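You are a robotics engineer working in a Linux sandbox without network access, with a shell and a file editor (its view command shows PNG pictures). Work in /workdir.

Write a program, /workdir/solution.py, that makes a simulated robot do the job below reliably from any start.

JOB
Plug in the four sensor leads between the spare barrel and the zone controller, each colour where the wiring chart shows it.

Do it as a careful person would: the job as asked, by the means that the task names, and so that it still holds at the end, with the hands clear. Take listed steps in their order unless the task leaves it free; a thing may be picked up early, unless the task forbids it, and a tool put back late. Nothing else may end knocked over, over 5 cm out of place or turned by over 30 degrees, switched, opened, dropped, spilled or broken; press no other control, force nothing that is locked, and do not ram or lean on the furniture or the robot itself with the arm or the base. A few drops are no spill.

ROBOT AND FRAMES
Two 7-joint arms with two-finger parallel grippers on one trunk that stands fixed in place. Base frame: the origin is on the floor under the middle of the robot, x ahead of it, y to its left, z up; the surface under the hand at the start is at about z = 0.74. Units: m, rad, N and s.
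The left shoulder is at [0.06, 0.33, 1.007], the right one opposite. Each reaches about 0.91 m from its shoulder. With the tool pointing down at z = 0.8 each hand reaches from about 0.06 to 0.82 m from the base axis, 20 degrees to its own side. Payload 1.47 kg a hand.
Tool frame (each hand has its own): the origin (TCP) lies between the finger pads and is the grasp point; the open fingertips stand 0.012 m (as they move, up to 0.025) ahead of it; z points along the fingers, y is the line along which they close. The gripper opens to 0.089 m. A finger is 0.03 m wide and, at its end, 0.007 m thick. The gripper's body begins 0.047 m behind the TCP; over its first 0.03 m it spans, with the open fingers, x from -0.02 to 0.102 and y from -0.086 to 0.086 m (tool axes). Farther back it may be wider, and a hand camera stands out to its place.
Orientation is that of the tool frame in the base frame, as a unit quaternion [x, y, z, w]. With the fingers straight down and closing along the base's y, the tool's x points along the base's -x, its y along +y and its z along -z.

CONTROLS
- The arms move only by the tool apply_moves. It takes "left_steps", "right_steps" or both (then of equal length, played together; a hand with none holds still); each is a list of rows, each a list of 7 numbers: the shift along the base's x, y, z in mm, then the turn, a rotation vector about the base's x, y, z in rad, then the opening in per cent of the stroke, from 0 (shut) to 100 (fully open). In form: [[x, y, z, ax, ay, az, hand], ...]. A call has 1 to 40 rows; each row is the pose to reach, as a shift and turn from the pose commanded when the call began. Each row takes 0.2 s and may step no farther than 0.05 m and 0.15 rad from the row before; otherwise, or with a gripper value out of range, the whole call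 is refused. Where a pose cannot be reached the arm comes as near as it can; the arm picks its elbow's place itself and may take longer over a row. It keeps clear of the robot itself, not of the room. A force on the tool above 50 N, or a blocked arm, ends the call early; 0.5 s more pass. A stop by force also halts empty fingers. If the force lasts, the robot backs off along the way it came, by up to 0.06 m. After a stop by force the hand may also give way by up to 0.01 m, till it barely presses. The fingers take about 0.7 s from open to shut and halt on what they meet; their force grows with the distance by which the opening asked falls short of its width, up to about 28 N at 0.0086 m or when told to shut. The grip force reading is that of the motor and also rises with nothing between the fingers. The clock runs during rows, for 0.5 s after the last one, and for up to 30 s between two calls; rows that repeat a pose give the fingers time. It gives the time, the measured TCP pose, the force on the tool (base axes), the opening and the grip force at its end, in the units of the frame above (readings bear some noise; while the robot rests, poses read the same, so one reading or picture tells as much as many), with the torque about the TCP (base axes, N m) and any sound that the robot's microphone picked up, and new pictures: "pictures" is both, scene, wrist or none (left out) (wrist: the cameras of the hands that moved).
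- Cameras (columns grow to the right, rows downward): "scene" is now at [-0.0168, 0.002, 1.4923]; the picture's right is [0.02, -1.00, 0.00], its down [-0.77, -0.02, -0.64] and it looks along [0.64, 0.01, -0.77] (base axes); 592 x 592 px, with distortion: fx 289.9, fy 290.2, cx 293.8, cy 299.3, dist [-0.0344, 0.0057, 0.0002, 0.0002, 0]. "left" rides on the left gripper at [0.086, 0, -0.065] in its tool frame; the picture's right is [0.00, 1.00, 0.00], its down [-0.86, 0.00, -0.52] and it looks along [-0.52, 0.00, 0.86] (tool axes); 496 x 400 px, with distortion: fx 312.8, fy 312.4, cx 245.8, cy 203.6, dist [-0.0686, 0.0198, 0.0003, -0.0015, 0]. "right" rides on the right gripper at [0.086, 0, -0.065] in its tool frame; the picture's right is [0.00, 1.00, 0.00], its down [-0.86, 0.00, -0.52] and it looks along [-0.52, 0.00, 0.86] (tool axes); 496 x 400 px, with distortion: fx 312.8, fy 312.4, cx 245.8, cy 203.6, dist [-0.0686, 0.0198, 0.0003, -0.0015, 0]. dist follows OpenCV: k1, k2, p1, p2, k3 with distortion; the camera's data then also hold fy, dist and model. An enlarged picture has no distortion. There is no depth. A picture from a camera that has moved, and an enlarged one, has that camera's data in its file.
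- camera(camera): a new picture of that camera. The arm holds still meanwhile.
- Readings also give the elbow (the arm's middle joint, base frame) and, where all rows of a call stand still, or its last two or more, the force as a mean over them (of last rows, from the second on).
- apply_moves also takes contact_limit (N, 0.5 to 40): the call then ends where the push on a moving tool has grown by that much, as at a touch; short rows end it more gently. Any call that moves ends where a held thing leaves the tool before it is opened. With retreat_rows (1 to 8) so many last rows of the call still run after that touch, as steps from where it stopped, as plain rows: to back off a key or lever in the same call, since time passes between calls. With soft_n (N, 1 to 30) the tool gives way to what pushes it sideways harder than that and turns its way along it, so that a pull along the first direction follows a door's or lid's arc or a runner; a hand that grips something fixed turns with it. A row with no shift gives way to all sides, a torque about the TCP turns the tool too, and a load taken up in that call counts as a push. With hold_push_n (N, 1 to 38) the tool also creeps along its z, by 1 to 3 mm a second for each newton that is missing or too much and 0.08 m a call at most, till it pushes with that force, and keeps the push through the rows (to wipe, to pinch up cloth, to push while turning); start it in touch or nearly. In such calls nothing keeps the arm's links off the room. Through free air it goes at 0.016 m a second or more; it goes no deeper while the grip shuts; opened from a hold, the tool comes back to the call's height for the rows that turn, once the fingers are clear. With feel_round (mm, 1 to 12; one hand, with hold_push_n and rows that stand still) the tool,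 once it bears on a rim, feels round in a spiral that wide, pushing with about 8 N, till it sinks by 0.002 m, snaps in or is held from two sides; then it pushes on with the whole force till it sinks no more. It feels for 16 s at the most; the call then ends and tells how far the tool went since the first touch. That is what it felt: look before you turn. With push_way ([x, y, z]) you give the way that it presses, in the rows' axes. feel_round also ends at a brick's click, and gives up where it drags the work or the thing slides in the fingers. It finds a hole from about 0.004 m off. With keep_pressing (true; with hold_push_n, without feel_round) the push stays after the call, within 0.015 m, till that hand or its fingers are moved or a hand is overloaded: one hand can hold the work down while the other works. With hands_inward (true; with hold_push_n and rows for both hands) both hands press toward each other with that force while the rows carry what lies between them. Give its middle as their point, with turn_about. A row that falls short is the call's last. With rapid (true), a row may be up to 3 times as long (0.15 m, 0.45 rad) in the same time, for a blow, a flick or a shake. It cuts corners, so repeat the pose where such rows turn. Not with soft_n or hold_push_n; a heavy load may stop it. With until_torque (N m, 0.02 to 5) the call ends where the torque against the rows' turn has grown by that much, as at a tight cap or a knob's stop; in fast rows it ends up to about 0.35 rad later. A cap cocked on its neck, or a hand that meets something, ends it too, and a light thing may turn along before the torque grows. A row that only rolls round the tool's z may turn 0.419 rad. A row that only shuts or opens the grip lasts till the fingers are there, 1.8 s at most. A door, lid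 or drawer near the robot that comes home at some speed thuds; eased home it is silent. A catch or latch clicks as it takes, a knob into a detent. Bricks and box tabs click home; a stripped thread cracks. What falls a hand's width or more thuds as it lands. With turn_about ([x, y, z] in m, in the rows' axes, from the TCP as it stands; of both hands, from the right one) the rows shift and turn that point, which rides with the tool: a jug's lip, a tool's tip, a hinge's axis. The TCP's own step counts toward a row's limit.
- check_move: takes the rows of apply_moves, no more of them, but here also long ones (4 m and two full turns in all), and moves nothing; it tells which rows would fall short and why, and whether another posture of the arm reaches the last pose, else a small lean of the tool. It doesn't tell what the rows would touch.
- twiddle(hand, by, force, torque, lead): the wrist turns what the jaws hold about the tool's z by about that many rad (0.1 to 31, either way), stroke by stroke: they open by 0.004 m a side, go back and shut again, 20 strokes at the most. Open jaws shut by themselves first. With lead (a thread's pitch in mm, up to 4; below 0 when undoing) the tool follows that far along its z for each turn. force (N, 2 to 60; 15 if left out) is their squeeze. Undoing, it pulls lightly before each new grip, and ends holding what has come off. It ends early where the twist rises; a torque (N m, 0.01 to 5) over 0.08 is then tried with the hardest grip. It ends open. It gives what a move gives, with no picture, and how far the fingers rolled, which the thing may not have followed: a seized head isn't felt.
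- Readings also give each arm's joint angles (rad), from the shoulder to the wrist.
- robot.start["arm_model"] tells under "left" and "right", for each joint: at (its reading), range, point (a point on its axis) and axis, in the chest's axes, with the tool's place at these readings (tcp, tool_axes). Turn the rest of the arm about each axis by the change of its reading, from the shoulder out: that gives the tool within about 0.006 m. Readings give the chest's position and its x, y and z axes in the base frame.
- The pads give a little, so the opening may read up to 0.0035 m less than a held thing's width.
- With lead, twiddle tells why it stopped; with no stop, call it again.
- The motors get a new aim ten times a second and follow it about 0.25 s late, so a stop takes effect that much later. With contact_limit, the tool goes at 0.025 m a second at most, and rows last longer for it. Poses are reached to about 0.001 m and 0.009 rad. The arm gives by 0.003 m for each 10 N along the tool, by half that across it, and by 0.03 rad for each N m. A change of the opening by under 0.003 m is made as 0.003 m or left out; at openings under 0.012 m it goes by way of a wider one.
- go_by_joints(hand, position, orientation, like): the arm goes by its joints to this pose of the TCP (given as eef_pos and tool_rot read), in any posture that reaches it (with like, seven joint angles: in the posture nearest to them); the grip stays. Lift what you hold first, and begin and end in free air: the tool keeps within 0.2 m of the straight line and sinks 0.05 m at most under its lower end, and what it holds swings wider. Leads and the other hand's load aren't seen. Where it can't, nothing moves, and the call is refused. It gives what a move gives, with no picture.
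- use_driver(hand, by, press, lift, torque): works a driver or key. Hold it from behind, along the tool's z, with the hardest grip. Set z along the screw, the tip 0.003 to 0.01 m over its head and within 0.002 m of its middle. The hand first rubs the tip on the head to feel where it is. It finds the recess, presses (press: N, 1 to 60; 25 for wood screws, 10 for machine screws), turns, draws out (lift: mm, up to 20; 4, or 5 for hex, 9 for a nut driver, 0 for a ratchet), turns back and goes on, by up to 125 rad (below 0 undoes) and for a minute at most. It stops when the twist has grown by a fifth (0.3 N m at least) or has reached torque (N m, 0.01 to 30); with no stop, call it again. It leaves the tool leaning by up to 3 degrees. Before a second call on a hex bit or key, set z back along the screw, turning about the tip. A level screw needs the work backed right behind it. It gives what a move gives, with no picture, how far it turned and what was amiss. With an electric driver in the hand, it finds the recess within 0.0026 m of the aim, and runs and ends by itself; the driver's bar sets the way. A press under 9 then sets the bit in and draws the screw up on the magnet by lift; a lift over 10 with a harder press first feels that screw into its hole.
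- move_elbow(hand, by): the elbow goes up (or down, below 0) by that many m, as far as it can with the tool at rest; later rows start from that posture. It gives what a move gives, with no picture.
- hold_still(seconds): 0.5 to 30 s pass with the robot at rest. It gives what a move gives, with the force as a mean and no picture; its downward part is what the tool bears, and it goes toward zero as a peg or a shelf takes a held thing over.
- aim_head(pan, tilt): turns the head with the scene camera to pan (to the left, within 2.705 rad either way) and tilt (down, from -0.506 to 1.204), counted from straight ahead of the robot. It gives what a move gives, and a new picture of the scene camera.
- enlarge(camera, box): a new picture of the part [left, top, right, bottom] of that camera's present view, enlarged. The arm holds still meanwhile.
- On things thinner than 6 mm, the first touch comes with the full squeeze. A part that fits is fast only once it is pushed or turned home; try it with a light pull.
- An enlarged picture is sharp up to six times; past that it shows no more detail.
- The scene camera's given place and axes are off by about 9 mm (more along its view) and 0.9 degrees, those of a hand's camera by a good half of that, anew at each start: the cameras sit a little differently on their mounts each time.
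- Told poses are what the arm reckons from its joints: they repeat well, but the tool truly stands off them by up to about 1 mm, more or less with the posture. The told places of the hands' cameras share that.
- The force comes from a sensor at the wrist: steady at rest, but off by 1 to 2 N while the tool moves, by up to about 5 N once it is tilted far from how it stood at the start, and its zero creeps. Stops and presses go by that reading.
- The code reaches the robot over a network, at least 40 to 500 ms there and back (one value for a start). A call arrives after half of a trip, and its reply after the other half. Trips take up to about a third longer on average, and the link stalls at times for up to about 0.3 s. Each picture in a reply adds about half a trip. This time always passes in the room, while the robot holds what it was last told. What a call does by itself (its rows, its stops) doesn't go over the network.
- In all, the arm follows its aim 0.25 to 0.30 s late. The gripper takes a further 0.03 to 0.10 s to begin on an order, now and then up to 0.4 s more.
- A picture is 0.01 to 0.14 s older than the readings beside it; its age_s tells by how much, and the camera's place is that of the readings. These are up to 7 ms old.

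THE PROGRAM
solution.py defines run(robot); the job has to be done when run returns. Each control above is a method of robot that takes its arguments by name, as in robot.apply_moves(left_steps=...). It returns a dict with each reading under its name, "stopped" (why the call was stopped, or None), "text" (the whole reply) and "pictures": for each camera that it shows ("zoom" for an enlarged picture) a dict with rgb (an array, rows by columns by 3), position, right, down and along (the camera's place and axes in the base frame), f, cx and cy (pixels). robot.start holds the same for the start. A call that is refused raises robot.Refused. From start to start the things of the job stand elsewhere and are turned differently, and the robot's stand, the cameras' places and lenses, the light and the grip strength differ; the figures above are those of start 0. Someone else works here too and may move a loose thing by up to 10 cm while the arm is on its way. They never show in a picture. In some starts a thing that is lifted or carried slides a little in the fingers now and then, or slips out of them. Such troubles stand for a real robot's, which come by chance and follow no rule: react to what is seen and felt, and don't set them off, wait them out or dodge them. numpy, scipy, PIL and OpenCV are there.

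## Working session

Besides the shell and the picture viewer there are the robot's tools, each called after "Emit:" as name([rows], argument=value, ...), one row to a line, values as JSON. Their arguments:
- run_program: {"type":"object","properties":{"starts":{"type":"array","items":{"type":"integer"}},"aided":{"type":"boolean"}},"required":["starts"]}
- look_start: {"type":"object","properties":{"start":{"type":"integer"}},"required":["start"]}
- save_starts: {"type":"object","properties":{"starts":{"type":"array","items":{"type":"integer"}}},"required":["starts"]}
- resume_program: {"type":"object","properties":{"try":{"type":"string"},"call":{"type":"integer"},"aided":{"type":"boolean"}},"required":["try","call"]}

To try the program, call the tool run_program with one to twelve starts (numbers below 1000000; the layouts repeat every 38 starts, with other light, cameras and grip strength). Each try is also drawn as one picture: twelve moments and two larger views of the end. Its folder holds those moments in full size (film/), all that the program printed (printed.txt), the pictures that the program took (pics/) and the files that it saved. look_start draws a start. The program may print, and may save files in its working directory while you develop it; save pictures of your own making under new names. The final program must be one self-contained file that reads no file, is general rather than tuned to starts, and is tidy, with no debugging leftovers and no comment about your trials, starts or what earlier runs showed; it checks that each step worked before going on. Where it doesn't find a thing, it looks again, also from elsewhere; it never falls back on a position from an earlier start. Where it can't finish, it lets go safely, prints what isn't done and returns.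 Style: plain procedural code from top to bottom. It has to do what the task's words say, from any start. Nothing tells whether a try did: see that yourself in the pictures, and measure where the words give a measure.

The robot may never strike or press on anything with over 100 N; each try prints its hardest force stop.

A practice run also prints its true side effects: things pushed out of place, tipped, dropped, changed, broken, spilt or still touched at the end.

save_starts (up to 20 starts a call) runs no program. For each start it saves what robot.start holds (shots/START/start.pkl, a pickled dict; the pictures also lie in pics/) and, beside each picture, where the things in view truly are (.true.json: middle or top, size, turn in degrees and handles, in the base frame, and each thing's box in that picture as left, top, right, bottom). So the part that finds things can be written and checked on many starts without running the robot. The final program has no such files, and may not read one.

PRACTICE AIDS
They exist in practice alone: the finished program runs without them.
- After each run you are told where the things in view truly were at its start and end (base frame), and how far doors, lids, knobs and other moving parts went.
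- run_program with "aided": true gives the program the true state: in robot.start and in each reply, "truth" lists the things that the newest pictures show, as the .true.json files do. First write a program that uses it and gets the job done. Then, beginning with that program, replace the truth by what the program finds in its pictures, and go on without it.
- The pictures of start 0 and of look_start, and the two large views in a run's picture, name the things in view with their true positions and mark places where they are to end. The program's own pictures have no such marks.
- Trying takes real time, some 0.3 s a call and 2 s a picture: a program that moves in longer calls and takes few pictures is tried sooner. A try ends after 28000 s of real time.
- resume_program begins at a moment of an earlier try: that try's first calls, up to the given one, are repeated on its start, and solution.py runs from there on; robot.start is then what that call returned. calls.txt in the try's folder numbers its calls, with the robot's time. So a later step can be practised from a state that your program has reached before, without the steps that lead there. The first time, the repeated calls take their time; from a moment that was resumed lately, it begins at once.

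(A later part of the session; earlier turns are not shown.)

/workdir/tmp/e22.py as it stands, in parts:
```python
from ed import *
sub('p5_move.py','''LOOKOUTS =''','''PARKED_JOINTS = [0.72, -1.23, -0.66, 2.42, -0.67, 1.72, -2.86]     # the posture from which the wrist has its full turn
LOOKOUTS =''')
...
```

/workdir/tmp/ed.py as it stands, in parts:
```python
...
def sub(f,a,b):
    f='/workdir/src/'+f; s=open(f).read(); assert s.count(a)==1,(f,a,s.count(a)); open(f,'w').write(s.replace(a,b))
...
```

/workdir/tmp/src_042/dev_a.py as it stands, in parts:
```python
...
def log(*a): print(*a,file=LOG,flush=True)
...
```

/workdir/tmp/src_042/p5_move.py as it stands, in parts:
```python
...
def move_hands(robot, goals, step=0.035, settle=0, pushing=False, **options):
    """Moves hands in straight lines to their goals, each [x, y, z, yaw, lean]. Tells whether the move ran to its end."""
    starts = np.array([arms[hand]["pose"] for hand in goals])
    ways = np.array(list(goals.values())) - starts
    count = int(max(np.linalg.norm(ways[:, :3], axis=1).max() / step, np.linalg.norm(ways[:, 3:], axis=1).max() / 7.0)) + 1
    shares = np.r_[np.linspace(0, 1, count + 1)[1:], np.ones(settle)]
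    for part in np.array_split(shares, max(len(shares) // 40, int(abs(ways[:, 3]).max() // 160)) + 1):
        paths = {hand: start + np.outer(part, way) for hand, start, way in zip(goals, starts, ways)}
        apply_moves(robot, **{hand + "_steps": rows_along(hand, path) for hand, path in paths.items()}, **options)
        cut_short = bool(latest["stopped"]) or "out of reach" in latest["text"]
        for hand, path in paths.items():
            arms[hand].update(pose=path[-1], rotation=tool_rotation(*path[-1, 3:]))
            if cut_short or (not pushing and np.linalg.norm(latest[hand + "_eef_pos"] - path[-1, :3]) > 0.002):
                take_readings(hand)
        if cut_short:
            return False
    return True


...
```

Emit:
run_program(starts=[137,172,77,79,81,84,85,86,87,88,89,90], aided=false)

```text
start 137: the program ran to its end; ended at 726 s after 311 calls; force stops 0; side effects: none; picture: runs/042_start137/film.png
truly, at the start (base frame, m): red sensor lead middle [0.218, 0.145, 0.743]; red sensor plug middle [0.24, -0.003, 0.747], turned -165.0 degrees; red sensor plug middle [0.282, 0.01, 0.747], turned -165.0 degrees; yellow sensor lead middle [0.287, -0.364, 0.743]; yellow sensor plug middle [0.266, -0.214, 0.746], turned 174.0 degrees; yellow sensor plug middle [0.309, -0.22, 0.746], turned 0.0 degrees; green sensor lead middle [0.409, 0.111, 0.743]; green sensor plug middle [0.334, -0.018, 0.746], turned 146.0 degrees; green sensor plug middle [0.375, -0.034, 0.746], turned -1.0 degrees; white sensor lead middle [0.357, -0.334, 0.743]; white sensor plug middle [0.383, -0.19, 0.746], turned -14.0 degrees; white sensor plug middle [0.425, -0.2, 0.746], turned 153.0 degrees; red scrap tray middle [0.325, -0.549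, 0.755], turned -80.0 degrees; empty spool middle [0.798, -0.368, 0.963], turned 93.0 degrees
truly, at the end (base frame, m): red sensor lead middle [0.407, -0.019, 0.778]; red sensor plug middle [0.498, 0.192, 0.802], turned -91.0 degrees; red sensor plug middle [0.498, -0.217, 0.778], turned -94.0 degrees; yellow sensor lead middle [0.41, -0.034, 0.76]; yellow sensor plug middle [0.498, -0.16, 0.778], turned -90.0 degrees; yellow sensor plug middle [0.498, 0.126, 0.802], turned -83.0 degrees; green sensor lead middle [0.421, -0.135, 0.763]; green sensor plug middle [0.498, 0.06, 0.802], turned -93.0 degrees; green sensor plug middle [0.498, -0.333, 0.778], turned 91.0 degrees; white sensor lead middle [0.383, -0.15, 0.78]; white sensor plug middle [0.498, -0.276, 0.778], turned -89.0 degrees; white sensor plug middle [0.498, -0.006, 0.802], turned 88.0 degrees; red scrap tray middle [0.325, -0.549, 0.755], turned -80.0 degrees; red tape gun middle [0.389, 0.562, 0.769], turned 5.0 degrees; brass die middle [0.36, -0.717, 0.848], turned -90.0 degrees; knurled die nut middle [0.36, -0.717, 0.811], turned -90.0 degrees
8 gC wL (take) yC wL wC rC 725.2

start 172: the program ran to its end; ended at 827 s after 400 calls; force stops 0; side effects: none; picture: runs/042_start172/film.png
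truly, at the start (base frame, m): red sensor lead middle [0.289, 0.172, 0.743]; red sensor plug middle [0.331, 0.028, 0.746], turned -178.0 degrees; red sensor plug middle [0.37, 0.047, 0.746], turned -158.0 degrees; yellow sensor lead middle [0.305, -0.282, 0.743]; yellow sensor plug middle [0.302, -0.133, 0.746], turned 169.0 degrees; yellow sensor plug middle [0.346, -0.139, 0.746], turned 168.0 degrees; green sensor lead middle [0.519, 0.135, 0.743]; green sensor plug middle [0.462, 0.002, 0.746], turned 131.0 degrees; green sensor plug middle [0.502, -0.016, 0.746], turned 57.0 degrees; white sensor lead middle [0.517, -0.366, 0.743]; white sensor plug middle [0.461, -0.236, 0.746], turned -159.0 degrees; white sensor plug middle [0.5, -0.215, 0.746], turned 39.0 degrees
truly, at the end (base frame, m): red sensor lead middle [0.486, -0.013, 0.762]; red sensor plug middle [0.548, 0.192, 0.802], turned -121.0 degrees; red sensor plug middle [0.548, -0.217, 0.778], turned -94.0 degrees; yellow sensor lead middle [0.445, -0.012, 0.763]; yellow sensor plug middle [0.548, -0.16, 0.778], turned -89.0 degrees; yellow sensor plug middle [0.548, 0.126, 0.802], turned -85.0 degrees; green sensor lead middle [0.469, -0.137, 0.763]; green sensor plug middle [0.548, 0.06, 0.802], turned -150.0 degrees; green sensor plug middle [0.548, -0.334, 0.778], turned 90.0 degrees; white sensor lead middle [0.43, -0.126, 0.763]; white sensor plug middle [0.548, -0.276, 0.778], turned -81.0 degrees; white sensor plug middle [0.548, -0.006, 0.802], turned 90.0 degrees; red scrap tray middle [0.375, -0.532, 0.755], turned -90.0 degrees; red tape gun middle [0.439, 0.562, 0.769], turned 5.0 degrees; brass die middle [0.41, -0.717, 0.848], turned -90.0 degrees; knurled die nut middle [0.41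, -0.717, 0.811], turned -90.0 degrees
8 gR rC x x x (plug) rC gL (low) (take) gL gC yC wL wC 827.0

start 77: the program ran to its end; ended at 636 s after 307 calls; force stops 0; side effects: none; picture: runs/042_start77/film.png
truly, at the start (base frame, m): red sensor lead middle [0.293, 0.146, 0.736]; red sensor plug middle [0.32, -0.002, 0.746], turned -159.0 degrees; red sensor plug middle [0.361, 0.014, 0.746], turned -159.0 degrees; yellow sensor lead middle [0.367, -0.304, 0.743]; yellow sensor plug middle [0.342, -0.157, 0.746], turned 178.0 degrees; yellow sensor plug middle [0.385, -0.156, 0.746], turned 177.0 degrees; green sensor lead middle [0.422, 0.209, 0.743]; green sensor plug middle [0.454, 0.063, 0.746], turned -171.0 degrees; green sensor plug middle [0.495, 0.079, 0.746], turned 42.0 degrees; white sensor lead middle [0.577, -0.333, 0.743]; white sensor plug middle [0.553, -0.198, 0.746], turned -166.0 degrees; white sensor plug middle [0.594, -0.181, 0.746], turned 29.0 degrees; red scrap tray middle [0.425, -0.482, 0.755], turned -90.0 degrees
truly, at the end (base frame, m): red sensor lead middle [0.511, 0.042, 0.779]; red sensor plug middle [0.598, 0.242, 0.802], turned -91.0 degrees; red sensor plug middle [0.598, -0.167, 0.778], turned -91.0 degrees; yellow sensor lead middle [0.495, 0.027, 0.762]; yellow sensor plug middle [0.598, -0.11, 0.778], turned -89.0 degrees; yellow sensor plug middle [0.598, 0.176, 0.802], turned -85.0 degrees; green sensor lead middle [0.527, -0.087, 0.763]; green sensor plug middle [0.598, 0.11, 0.802], turned -93.0 degrees; green sensor plug middle [0.598, -0.283, 0.778], turned 91.0 degrees; white sensor lead middle [0.485, -0.072, 0.759]; white sensor plug middle [0.598, -0.226, 0.778], turned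 -89.0 degrees; white sensor plug middle [0.598, 0.044, 0.802], turned 84.0 degrees; red scrap tray middle [0.425, -0.482, 0.755], turned -90.0 degrees; brass die middle [0.46, -0.667, 0.848], turned -90.0 degrees; knurled die nut middle [0.46, -0.667, 0.811], turned -90.0 degrees; red tape gun middle [0.489, 0.612, 0.769], turned 5.0 degrees
8 gC yC wL wC rC 635.4

start 79: the program ran to its end; ended at 848 s after 349 calls; force stops 0; side effects: none; picture: runs/042_start79/film.png
truly, at the start (base frame, m): red sensor lead middle [0.355, 0.337, 0.743]; red sensor plug middle [0.382, 0.19, 0.746], turned 140.0 degrees; red sensor plug middle [0.423, 0.204, 0.746], turned -164.0 degrees; yellow sensor lead middle [0.306, -0.208, 0.741]; yellow sensor plug middle [0.367, -0.072, 0.746], turned -32.0 degrees; yellow sensor plug middle [0.404, -0.095, 0.746], turned -32.0 degrees; green sensor lead middle [0.57, 0.304, 0.743]; green sensor plug middle [0.511, 0.167, 0.746], turned 153.0 degrees; green sensor plug middle [0.553, 0.156, 0.746], turned 7.0 degrees; white sensor lead middle [0.532, -0.186, 0.743]; white sensor plug middle [0.498, -0.041, 0.746], turned 174.0 degrees; white sensor plug middle [0.542, -0.038, 0.746], turned 21.0 degrees; red scrap tray middle [0.425, -0.382, 0.755], turned -90.0 degrees
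truly, at the end (base frame, m): red sensor lead middle [0.526, 0.14, 0.763]; red sensor plug middle [0.598, 0.342, 0.802], turned -90.0 degrees; red sensor plug middle [0.598, -0.067, 0.778], turned -98.0 degrees; yellow sensor lead middle [0.488, 0.127, 0.763]; yellow sensor plug middle [0.598, -0.01, 0.778], turned -89.0 degrees; yellow sensor plug middle [0.598, 0.276, 0.802], turned -89.0 degrees; green sensor lead middle [0.525, 0.014, 0.763]; green sensor plug middle [0.598, 0.21, 0.802], turned -93.0 degrees; green sensor plug middle [0.598, -0.183, 0.778], turned 91.0 degrees; white sensor lead middle [0.488, 0.016, 0.763]; white sensor plug middle [0.598, -0.126, 0.778], turned -90.0 degrees; white sensor plug middle [0.598, 0.144, 0.802], turned 76.0 degrees; brass die middle [0.46, -0.567, 0.848], turned -90.0 degrees; knurled die nut middle [0.46, -0.567, 0.811], turned -90.0 degrees; red scrap tray middle [0.425, -0.382, 0.755], turned -90.0 degrees; die head leaflet middle [0.649, -0.607, 0.873], turned -90.0 degrees
8 gR gL gC rC yC x wL wC 846.5

start 81: the program ran to its end; ended at 718 s after 336 calls; force stops 0; side effects: none; picture: runs/042_start81/film.png
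truly, at the start (base frame, m): red sensor lead middle [0.371, 0.204, 0.743]; red sensor plug middle [0.378, 0.055, 0.746], turned 151.0 degrees; red sensor plug middle [0.421, 0.063, 0.746], turned -172.0 degrees; yellow sensor lead middle [0.381, -0.192, 0.743]; yellow sensor plug middle [0.392, -0.043, 0.746], turned 164.0 degrees; yellow sensor plug middle [0.435, -0.052, 0.746], turned 163.0 degrees; green sensor lead middle [0.601, 0.259, 0.743]; green sensor plug middle [0.534, 0.125, 0.746], turned 150.0 degrees; green sensor plug middle [0.576, 0.112, 0.746], turned 4.0 degrees; white sensor lead middle [0.578, -0.175, 0.743]; white sensor plug middle [0.609, -0.029, 0.746], turned 149.0 degrees; white sensor plug middle [0.65, -0.044, 0.746], turned -4.0 degrees
truly, at the end (base frame, m): red sensor lead middle [0.558, 0.089, 0.771]; red sensor plug middle [0.648, 0.292, 0.802], turned -90.0 degrees; red sensor plug middle [0.648, -0.117, 0.778], turned -97.0 degrees; yellow sensor lead middle [0.544, 0.08, 0.759]; yellow sensor plug middle [0.648, -0.06, 0.778], turned -89.0 degrees; yellow sensor plug middle [0.648, 0.227, 0.802], turned 75.0 degrees; green sensor lead middle [0.554, -0.035, 0.772]; green sensor plug middle [0.648, 0.16, 0.802], turned -91.0 degrees; green sensor plug middle [0.648, -0.233, 0.778], turned 92.0 degrees; white sensor lead middle [0.535, -0.066, 0.762]; white sensor plug middle [0.648, -0.176, 0.778], turned -89.0 degrees; white sensor plug middle [0.648, 0.094, 0.802], turned 83.0 degrees; brass die middle [0.51, -0.616, 0.848], turned -90.0 degrees; red scrap tray middle [0.475, -0.431, 0.755], turned -90.0 degrees; knurled die nut middle [0.51, -0.616, 0.811], turned -90.0 degrees; red tape gun middle [0.539, 0.662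, 0.769], turned 5.0 degrees
8 yC wL wC gR rC gL gC 717.4

start 84: the program ran to its end; ended at 663 s after 312 calls; force stops 0; side effects: none; picture: runs/042_start84/film.png
truly, at the start (base frame, m): red sensor lead middle [0.318, 0.309, 0.744]; red sensor plug middle [0.32, 0.159, 0.746], turned -171.0 degrees; red sensor plug middle [0.364, 0.168, 0.746], turned -165.0 degrees; yellow sensor lead middle [0.347, -0.171, 0.744]; yellow sensor plug middle [0.286, -0.032, 0.746], turned 16.0 degrees; yellow sensor plug middle [0.329, -0.026, 0.746], turned 16.0 degrees; green sensor lead middle [0.39, 0.301, 0.743]; green sensor plug middle [0.455, 0.166, 0.746], turned 37.0 degrees; green sensor plug middle [0.491, 0.191, 0.746], turned 115.0 degrees; white sensor lead middle [0.416, -0.111, 0.744]; white sensor plug middle [0.42, 0.037, 0.746], turned 172.0 degrees; white sensor plug middle [0.464, 0.031, 0.746], turned 167.0 degrees; red scrap tray middle [0.375, -0.382, 0.755], turned -90.0 degrees
truly, at the end (base frame, m): red sensor lead middle [0.48, 0.14, 0.763]; red sensor plug middle [0.548, 0.342, 0.802], turned -90.0 degrees; red sensor plug middle [0.548, -0.067, 0.778], turned -93.0 degrees; yellow sensor lead middle [0.452, 0.134, 0.767]; yellow sensor plug middle [0.548, -0.01, 0.778], turned -91.0 degrees; yellow sensor plug middle [0.548, 0.276, 0.802], turned 92.0 degrees; green sensor lead middle [0.475, 0.016, 0.764]; green sensor plug middle [0.548, 0.21, 0.802], turned -91.0 degrees; green sensor plug middle [0.548, -0.183, 0.778], turned -110.0 degrees; white sensor lead middle [0.483, 0.002, 0.759]; white sensor plug middle [0.548, -0.126, 0.778], turned -85.0 degrees; white sensor plug middle [0.548, 0.144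, 0.802], turned 88.0 degrees; brass die middle [0.41, -0.567, 0.848], turned -90.0 degrees; knurled die nut middle [0.41, -0.567, 0.811], turned -90.0 degrees; red scrap tray middle [0.375, -0.382, 0.755], turned -90.0 degrees; die head leaflet middle [0.599, -0.607, 0.873], turned -90.0 degrees
8 wL wC rC gL gC yC 662.5

start 85: the program ran to its end; ended at 694 s after 326 calls; force stops 0; side effects: none; picture: runs/042_start85/film.png
truly, at the start (base frame, m): red sensor lead middle [0.369, 0.202, 0.743]; red sensor plug middle [0.364, 0.052, 0.746], turned 128.0 degrees; red sensor plug middle [0.408, 0.058, 0.746], turned -176.0 degrees; yellow sensor lead middle [0.371, -0.179, 0.743]; yellow sensor plug middle [0.341, -0.034, 0.746], turned 180.0 degrees; yellow sensor plug middle [0.385, -0.031, 0.746], turned 179.0 degrees; green sensor lead middle [0.512, 0.255, 0.743]; green sensor plug middle [0.518, 0.106, 0.746], turned 179.0 degrees; green sensor plug middle [0.562, 0.114, 0.746], turned 32.0 degrees; white sensor lead middle [0.561, -0.132, 0.743]; white sensor plug middle [0.572, 0.013, 0.746], turned 158.0 degrees; white sensor plug middle [0.594, 0.014, 0.746], turned 62.0 degrees
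truly, at the end (base frame, m): red sensor lead middle [0.528, 0.089, 0.763]; red sensor plug middle [0.598, 0.292, 0.802], turned -90.0 degrees; red sensor plug middle [0.598, -0.117, 0.778], turned -94.0 degrees; yellow sensor lead middle [0.509, 0.084, 0.763]; yellow sensor plug middle [0.598, -0.06, 0.778], turned -89.0 degrees; yellow sensor plug middle [0.598, 0.227, 0.802], turned 78.0 degrees; green sensor lead middle [0.502, -0.033, 0.771]; green sensor plug middle [0.598, 0.161, 0.802], turned -90.0 degrees; green sensor plug middle [0.598, -0.233, 0.778], turned 90.0 degrees; white sensor lead middle [0.493, -0.023, 0.763]; white sensor plug middle [0.598, -0.176, 0.778], turned -88.0 degrees; white sensor plug middle [0.598, 0.095, 0.802], turned 89.0 degrees; brass die middle [0.46, -0.616, 0.848], turned -90.0 degrees; knurled die nut middle [0.46, -0.616, 0.811], turned -90.0 degrees; red scrap tray middle [0.425, -0.431, 0.755], turned -90.0 degrees; red tape gun middle [0.489, 0.662, 0.769], turned 5.0 degrees
8 rC yC wL wC gL gC 694.0

start 86: the program ran to its end; ended at 641 s after 304 calls; force stops 0; side effects: none; picture: runs/042_start86/film.png
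truly, at the start (base frame, m): red sensor lead middle [0.349, 0.196, 0.74]; red sensor plug middle [0.368, 0.048, 0.746], turned -163.0 degrees; red sensor plug middle [0.41, 0.061, 0.746], turned -163.0 degrees; yellow sensor lead middle [0.409, -0.195, 0.743]; yellow sensor plug middle [0.391, -0.047, 0.746], turned 175.0 degrees; yellow sensor plug middle [0.435, -0.048, 0.746], turned 174.0 degrees; green sensor lead middle [0.588, 0.221, 0.743]; green sensor plug middle [0.491, 0.107, 0.746], turned 136.0 degrees; green sensor plug middle [0.529, 0.084, 0.746], turned -10.0 degrees; white sensor lead middle [0.614, -0.262, 0.743]; white sensor plug middle [0.567, -0.128, 0.746], turned -164.0 degrees; white sensor plug middle [0.607, -0.11, 0.746], turned 34.0 degrees
truly, at the end (base frame, m): red sensor lead middle [0.573, 0.091, 0.768]; red sensor plug middle [0.648, 0.292, 0.802], turned -91.0 degrees; red sensor plug middle [0.648, -0.117, 0.778], turned -91.0 degrees; yellow sensor lead middle [0.548, 0.079, 0.758]; yellow sensor plug middle [0.648, -0.06, 0.778], turned -89.0 degrees; yellow sensor plug middle [0.648, 0.227, 0.802], turned -1.0 degrees; green sensor lead middle [0.577, -0.036, 0.765]; green sensor plug middle [0.648, 0.16, 0.802], turned -92.0 degrees; green sensor plug middle [0.648, -0.233, 0.778], turned 87.0 degrees; white sensor lead middle [0.535, -0.019, 0.772]; white sensor plug middle [0.648, -0.176, 0.778], turned 89.0 degrees; white sensor plug middle [0.648, 0.095, 0.802], turned 88.0 degrees; brass die middle [0.51, -0.616, 0.848], turned -90.0 degrees; red scrap tray middle [0.475, -0.431, 0.755], turned -90.0 degrees; knurled die nut middle [0.51, -0.616, 0.811], turned -90.0 degrees; red tape gun middle [0.539, 0.662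, 0.769], turned 5.0 degrees
8 gC yC rC wL wC 640.9

start 87: the program ran to its end; ended at 649 s after 310 calls; force stops 0; side effects: none; picture: runs/042_start87/film.png
truly, at the start (base frame, m): red sensor lead middle [0.312, 0.24, 0.743]; red sensor plug middle [0.303, 0.091, 0.746], turned 126.0 degrees; red sensor plug middle [0.347, 0.095, 0.746], turned -178.0 degrees; yellow sensor lead middle [0.377, -0.267, 0.743]; yellow sensor plug middle [0.283, -0.151, 0.746], turned -153.0 degrees; yellow sensor plug middle [0.321, -0.129, 0.746], turned -154.0 degrees; green sensor lead middle [0.496, 0.169, 0.743]; green sensor plug middle [0.401, 0.054, 0.746], turned 136.0 degrees; green sensor plug middle [0.438, 0.031, 0.746], turned -10.0 degrees; white sensor lead middle [0.534, -0.143, 0.743]; white sensor plug middle [0.506, -0.02, 0.746], turned -151.0 degrees; white sensor plug middle [0.541, 0.006, 0.746], turned 47.0 degrees; red scrap tray middle [0.375, -0.482, 0.755], turned -90.0 degrees
truly, at the end (base frame, m): red sensor lead middle [0.479, 0.04, 0.763]; red sensor plug middle [0.548, 0.242, 0.802], turned -91.0 degrees; red sensor plug middle [0.548, -0.167, 0.778], turned -94.0 degrees; yellow sensor lead middle [0.438, 0.034, 0.768]; yellow sensor plug middle [0.548, -0.11, 0.778], turned -89.0 degrees; yellow sensor plug middle [0.548, 0.176, 0.802], turned 85.0 degrees; green sensor lead middle [0.478, -0.086, 0.763]; green sensor plug middle [0.548, 0.11, 0.802], turned -133.0 degrees; green sensor plug middle [0.548, -0.283, 0.778], turned 91.0 degrees; white sensor lead middle [0.466, -0.059, 0.76]; white sensor plug middle [0.548, -0.226, 0.778], turned 83.0 degrees; white sensor plug middle [0.548, 0.045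, 0.802], turned -91.0 degrees; red scrap tray middle [0.375, -0.482, 0.755], turned -90.0 degrees; brass die middle [0.41, -0.667, 0.848], turned -90.0 degrees; knurled die nut middle [0.41, -0.667, 0.811], turned -90.0 degrees; red tape gun middle [0.439, 0.612, 0.769], turned 5.0 degrees
8 wR gC rC x yC wL wC 649.2

start 88: the program ran to its end; ended at 693 s after 302 calls; force stops 0; side effects: none; picture: runs/042_start88/film.png
truly, at the start (base frame, m): red sensor lead middle [0.261, 0.211, 0.743]; red sensor plug middle [0.214, 0.069, 0.746], turned 112.0 degrees; red sensor plug middle [0.257, 0.061, 0.746], turned 167.0 degrees; yellow sensor lead middle [0.324, -0.194, 0.743]; yellow sensor plug middle [0.231, -0.077, 0.746], turned -153.0 degrees; yellow sensor plug middle [0.269, -0.055, 0.746], turned -154.0 degrees; green sensor lead middle [0.353, 0.227, 0.743]; green sensor plug middle [0.363, 0.078, 0.746], turned 160.0 degrees; green sensor plug middle [0.406, 0.087, 0.746], turned 66.0 degrees; white sensor lead middle [0.437, -0.254, 0.743]; white sensor plug middle [0.446, -0.105, 0.746], turned 146.0 degrees; white sensor plug middle [0.489, -0.114, 0.746], turned 20.0 degrees; empty spool middle [0.798, -0.268, 0.963], turned 93.0 degrees; red scrap tray middle [0.325, -0.432, 0.755], turned -90.0 degrees
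truly, at the end (base frame, m): red sensor lead middle [0.424, 0.088, 0.766]; red sensor plug middle [0.498, 0.292, 0.802], turned -91.0 degrees; red sensor plug middle [0.498, -0.117, 0.778], turned -92.0 degrees; yellow sensor lead middle [0.414, 0.076, 0.762]; yellow sensor plug middle [0.498, -0.06, 0.778], turned -89.0 degrees; yellow sensor plug middle [0.498, 0.226, 0.802], turned 45.0 degrees; green sensor lead middle [0.425, -0.036, 0.764]; green sensor plug middle [0.498, 0.16, 0.802], turned -92.0 degrees; green sensor plug middle [0.498, -0.233, 0.778], turned 90.0 degrees; white sensor lead middle [0.381, -0.044, 0.767]; white sensor plug middle [0.498, -0.176, 0.778], turned -90.0 degrees; white sensor plug middle [0.498, 0.094, 0.802], turned 84.0 degrees; brass die middle [0.36, -0.617, 0.848], turned -90.0 degrees; knurled die nut middle [0.36, -0.617, 0.811], turned -90.0 degrees; red scrap tray middle [0.325, -0.432, 0.755], turned -90.0 degrees; red tape gun middle [0.389, 0.662, 0.769], turned 5.0 degrees
8 gC yC wL rC wC x 691.7

start 89: the program ran to its end; ended at 692 s after 307 calls; force stops 0; side effects: none; picture: runs/042_start89/film.png
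truly, at the start (base frame, m): red sensor lead middle [0.263, 0.194, 0.742]; red sensor plug middle [0.284, 0.046, 0.746], turned -164.0 degrees; red sensor plug middle [0.327, 0.059, 0.746], turned -164.0 degrees; yellow sensor lead middle [0.29, -0.202, 0.743]; yellow sensor plug middle [0.324, -0.057, 0.746], turned 155.0 degrees; yellow sensor plug middle [0.365, -0.073, 0.746], turned 154.0 degrees; green sensor lead middle [0.418, 0.19, 0.743]; green sensor plug middle [0.397, 0.043, 0.746], turned 168.0 degrees; green sensor plug middle [0.441, 0.043, 0.746], turned 22.0 degrees; white sensor lead middle [0.431, -0.282, 0.743]; white sensor plug middle [0.444, -0.134, 0.746], turned 156.0 degrees; white sensor plug middle [0.487, -0.144, 0.746], turned 3.0 degrees; red scrap tray middle [0.375, -0.482, 0.755], turned -90.0 degrees
truly, at the end (base frame, m): red sensor lead middle [0.454, 0.036, 0.768]; red sensor plug middle [0.548, 0.242, 0.801], turned -93.0 degrees; red sensor plug middle [0.548, -0.167, 0.778], turned -95.0 degrees; yellow sensor lead middle [0.453, 0.024, 0.759]; yellow sensor plug middle [0.548, -0.11, 0.778], turned -89.0 degrees; yellow sensor plug middle [0.548, 0.176, 0.802], turned -87.0 degrees; green sensor lead middle [0.473, -0.086, 0.764]; green sensor plug middle [0.548, 0.11, 0.802], turned 96.0 degrees; green sensor plug middle [0.548, -0.283, 0.778], turned 90.0 degrees; white sensor lead middle [0.437, -0.107, 0.761]; white sensor plug middle [0.548, -0.226, 0.778], turned -89.0 degrees; white sensor plug middle [0.548, 0.044, 0.802], turned -86.0 degrees; red scrap tray middle [0.375, -0.482, 0.755], turned -90.0 degrees; brass die middle [0.41, -0.667, 0.848], turned -90.0 degrees; knurled die nut middle [0.41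, -0.667, 0.811], turned -90.0 degrees; red tape gun middle [0.439, 0.612, 0.769], turned 5.0 degrees
8 gC yC wL wC rC 690.7

start 90: the program ran to its end; ended at 800 s after 373 calls; force stops 0; side effects: none; picture: runs/042_start90/film.png
truly, at the start (base frame, m): red sensor lead middle [0.36, 0.262, 0.743]; red sensor plug middle [0.293, 0.128, 0.746], turned 103.0 degrees; red sensor plug middle [0.335, 0.114, 0.746], turned 159.0 degrees; yellow sensor lead middle [0.311, -0.136, 0.743]; yellow sensor plug middle [0.326, 0.012, 0.746], turned 162.0 degrees; yellow sensor plug middle [0.369, 0.002, 0.746], turned 161.0 degrees; green sensor lead middle [0.529, 0.315, 0.743]; green sensor plug middle [0.471, 0.178, 0.746], turned -9.0 degrees; green sensor plug middle [0.513, 0.165, 0.746], turned 35.0 degrees; white sensor lead middle [0.432, -0.105, 0.743]; white sensor plug middle [0.474, 0.038, 0.746], turned 144.0 degrees; white sensor plug middle [0.513, 0.019, 0.746], turned -9.0 degrees
truly, at the end (base frame, m): red sensor lead middle [0.477, 0.139, 0.763]; red sensor plug middle [0.548, 0.342, 0.802], turned -90.0 degrees; red sensor plug middle [0.548, -0.067, 0.778], turned -93.0 degrees; yellow sensor lead middle [0.443, 0.128, 0.762]; yellow sensor plug middle [0.548, -0.01, 0.778], turned -89.0 degrees; yellow sensor plug middle [0.548, 0.277, 0.802], turned -77.0 degrees; green sensor lead middle [0.462, 0.015, 0.775]; green sensor plug middle [0.548, 0.21, 0.802], turned -90.0 degrees; green sensor plug middle [0.548, -0.183, 0.778], turned -94.0 degrees; white sensor lead middle [0.43, 0.004, 0.763]; white sensor plug middle [0.548, -0.126, 0.778], turned -89.0 degrees; white sensor plug middle [0.548, 0.145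, 0.802], turned 87.0 degrees; brass die middle [0.41, -0.566, 0.848], turned -90.0 degrees; knurled die nut middle [0.41, -0.566, 0.811], turned -90.0 degrees; red scrap tray middle [0.375, -0.381, 0.755], turned -90.0 degrees; die head leaflet middle [0.599, -0.607, 0.873], turned -90.0 degrees
8 rC yC wL (EDGE) wL wC gR gR gL gC 800.2
```

```bash
cd /workdir; diff -r src tmp/src_042 && echo same; grep -A22 "^1 call" runs/042_start172/log.txt | cut -c1-210
```

```text
same
1 call 29 rC 1.94 right(0.364 0.057 -61) left(0.325 0.039 297) (0.484 0.042 -61)
    36 r  [0.3612, 0.0589, 0.7672] -60 -6 0 o 0.0132 
    50 l  [0.3252, 0.0287, 0.7669] -94 -6 -0 o 0.0129 
    57 r  [0.5062, -0.2179, 0.7987] -0 -6 -0 o 0.0129 
  press 58 r True 4/3 6/2 8/4 8/7 9/8 10/11 13/8* 14/10 14/14 14/-0 | yz 1.0,-0.5 0.9,-0.4 0.9,-0.4
    71 l  [0.5085, 0.1928, 0.8224] 0 -6 0 o 0.0129 
    72 l cont3 [0.5211, 0.1925, 0.8217] 0 -6 0 o 0.0129  STOP row 12
  press 72 l False 1/3 3/2 4/6 4/11 4/2 | yz -0.3,-1.9 -1.1,-3.5 -0.9,-3.4
    78 l  [0.5092, 0.1933, 0.8228] -0 -6 0 o 0.0129 
    79 l cont3 [0.5211, 0.1929, 0.8223] -0 -6 0 o 0.0129  STOP row 11
    80 l hold9 feel5 [0.5278, 0.1937, 0.82] -1 -3 -2 o 0.0129  the left tool went since the first touch: [0.0052, 0.001, -0.0003] stopped in row 2 (left hand): it sank and bears again, or is held from two sides
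    81 l  [0.5269, 0.1926, 0.8189] -0 -6 0 o 0.0132 
  press 81 l False 6/4 6/8 6/11 6/15 6/17 6/21 6/24 7/25 8/27 8/-0 | yz -0.4,-3.5 -0.8,-3.4 -0.8,-3.7
    92 l  [0.5089, 0.1928, 0.8221] -0 -6 -0 o 0.0129 
    94 l hold9 feel9 [0.5286, 0.1924, 0.8196] -0 -5 -0 o 0.0129  the left tool went since the first touch: [0.0053, -0.0006, -0.0024] stopped in row 2 (left hand): it sank and bears again, or is held from two s
    95 l  [0.5278, 0.1922, 0.8187] 0 -6 -0 o 0.0129 
  press 95 l False 7/5 7/9 7/13 8/13 8/16 8/20 8/23 9/25 10/27 11/28 11/-0 | yz -0.8,-3.6 -1.0,-3.4 -0.7,-4.1
    107 l  [0.5008, 0.1927, 0.8216] 0 -6 -0 o 0.0129 
  FAILED plug_in
2 call 117 rC 1.56 left(0.383 0.188 31) None
    124 l  [0.3825, 0.1901, 0.7668] 32 -6 0 o 0.0129 
    130 l  [0.5086, 0.1927, 0.8221] 0 -6 -0 o 0.0129 
    131 l cont3 [0.5229, 0.1923, 0.8217] 0 -7 -0 o 0.0129  STOP row 12
```

View /workdir/runs/042_start172/film.png

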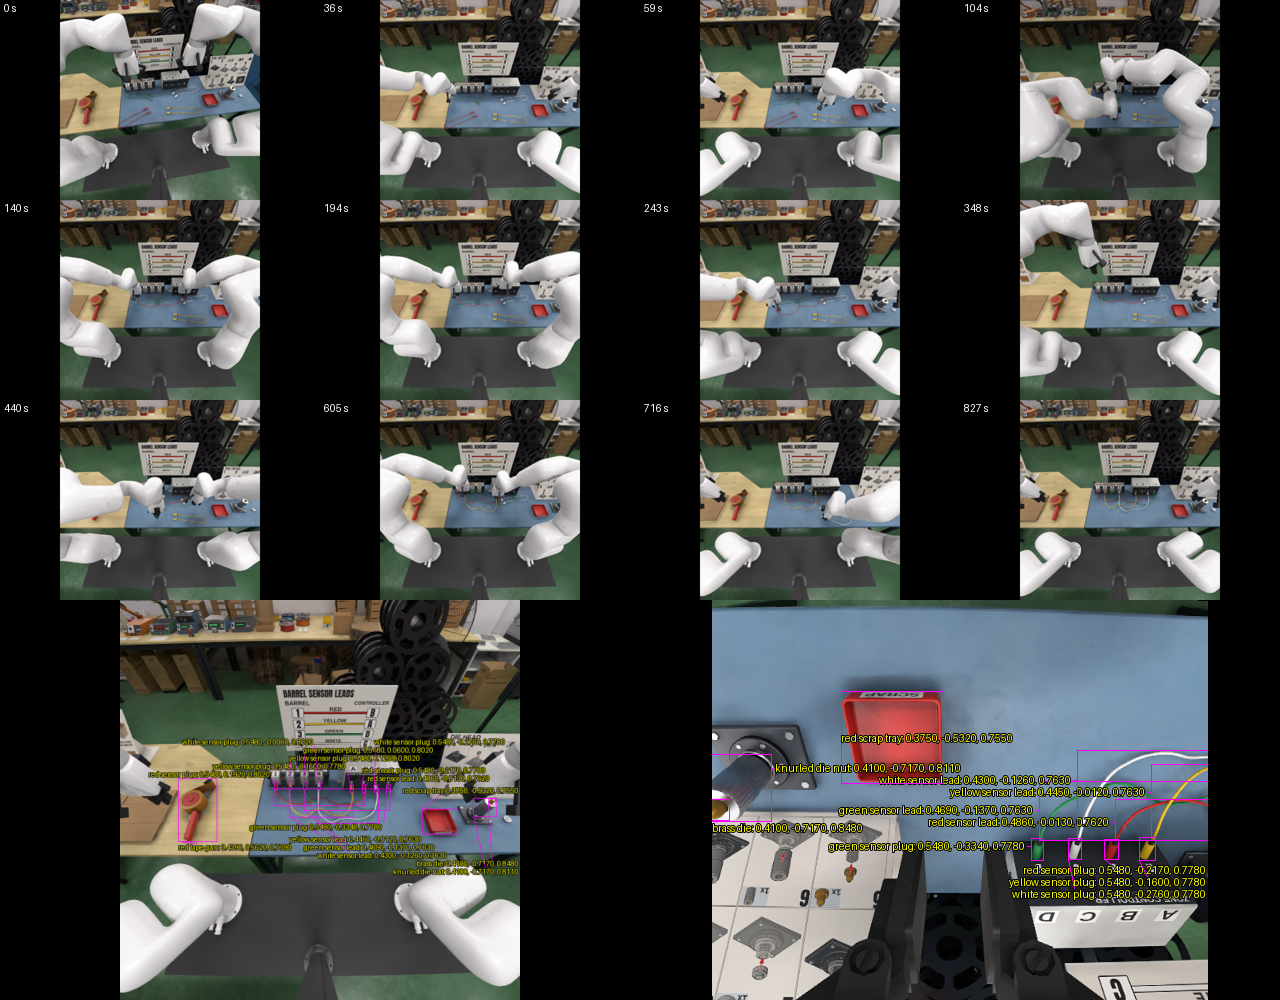

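```bash
cd /workdir; grep -l REFUSED runs/0[234]*/log.txt; python - <<'EOF'
import glob,re
R=[]
for f in glob.glob('runs/0[234]*/log.txt'):
    for l in open(f):
        m=re.match(r'\s+(\d+) [lr] .*?\] (-?\d+) (-?\d+) (-?\d+) o ',l)
        if m and abs(int(m[4]))>=3: R.append((abs(int(m[4])),f[5:-8],l.strip()[:170]))
for r in sorted(R)[::-1][:10]: print(*r)
print(len(R))
EOF
grep -h "out of reach" runs/03[3589]_*/log.txt runs/042_*/log.txt | grep -o "and [0-9.]* rad" | sort -k2 -n | tail -3
```

```text
5 027_start29 188 l  [0.5184, 0.2464, 0.8743] 46 -1 -5 o 0.022  stopped in row 12 (right hand): the force on the tool passed its limit at 71 N (the readings are from after the stop) (h
5 027_start29 163 l  [0.5143, 0.2465, 0.8876] 56 -1 -5 o 0.022  stopped in row 12 (right hand): the force on the tool passed its limit at 68 N (the readings are from after the stop) (h
4 038_start91 155 l hold9 feel5 [0.5313, 0.1619, 0.823] 1 -4 -4 o 0.0129  the left tool went since the first touch: [0.0053, 0.0016, 0.0012]
4 029_start29 261 l hold9 feel9 [0.6347, 0.2085, 0.8289] -1 -4 4 o 0.0128  the left tool went since the first touch: [0.0027, -0.0017, 0.0075]
3 042_start87 144 l hold9 feel5 [0.5328, 0.2418, 0.821] -1 -4 3 o 0.0129  the left tool went since the first touch: [0.0054, -0.0012, 0.0004]
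3 034_start56 286 r hold9 feel5 [0.5293, -0.1088, 0.7996] 1 -4 -3 o 0.0127  the right tool went since the first touch: [0.0062, 0.0007, 0.0009]
3 030_start53 148 l hold9 feel5 [0.5306, 0.1612, 0.823] 0 -4 -3 o 0.0128  the left tool went since the first touch: [0.0051, 0.0006, 0.0019]
3 029_start28 166 l hold9 feel5 [0.6303, 0.1085, 0.8267] -0 -3 3 o 0.0127  the left tool went since the first touch: [0.0049, 0.0005, 0.0055]
8
and 0.122 rad
and 0.122 rad
and 0.14 rad
```

```bash
cd /workdir/tmp; python - <<'EOF'
from ed import *
sub('p5_move.py','.max() / 7.0)) + 1','.max() / 6.0)) + 1')
EOF
cd ..; ./build.sh; cp -r src tmp/src_043; python -m py_compile solution.py
```

```text
(no output)
```

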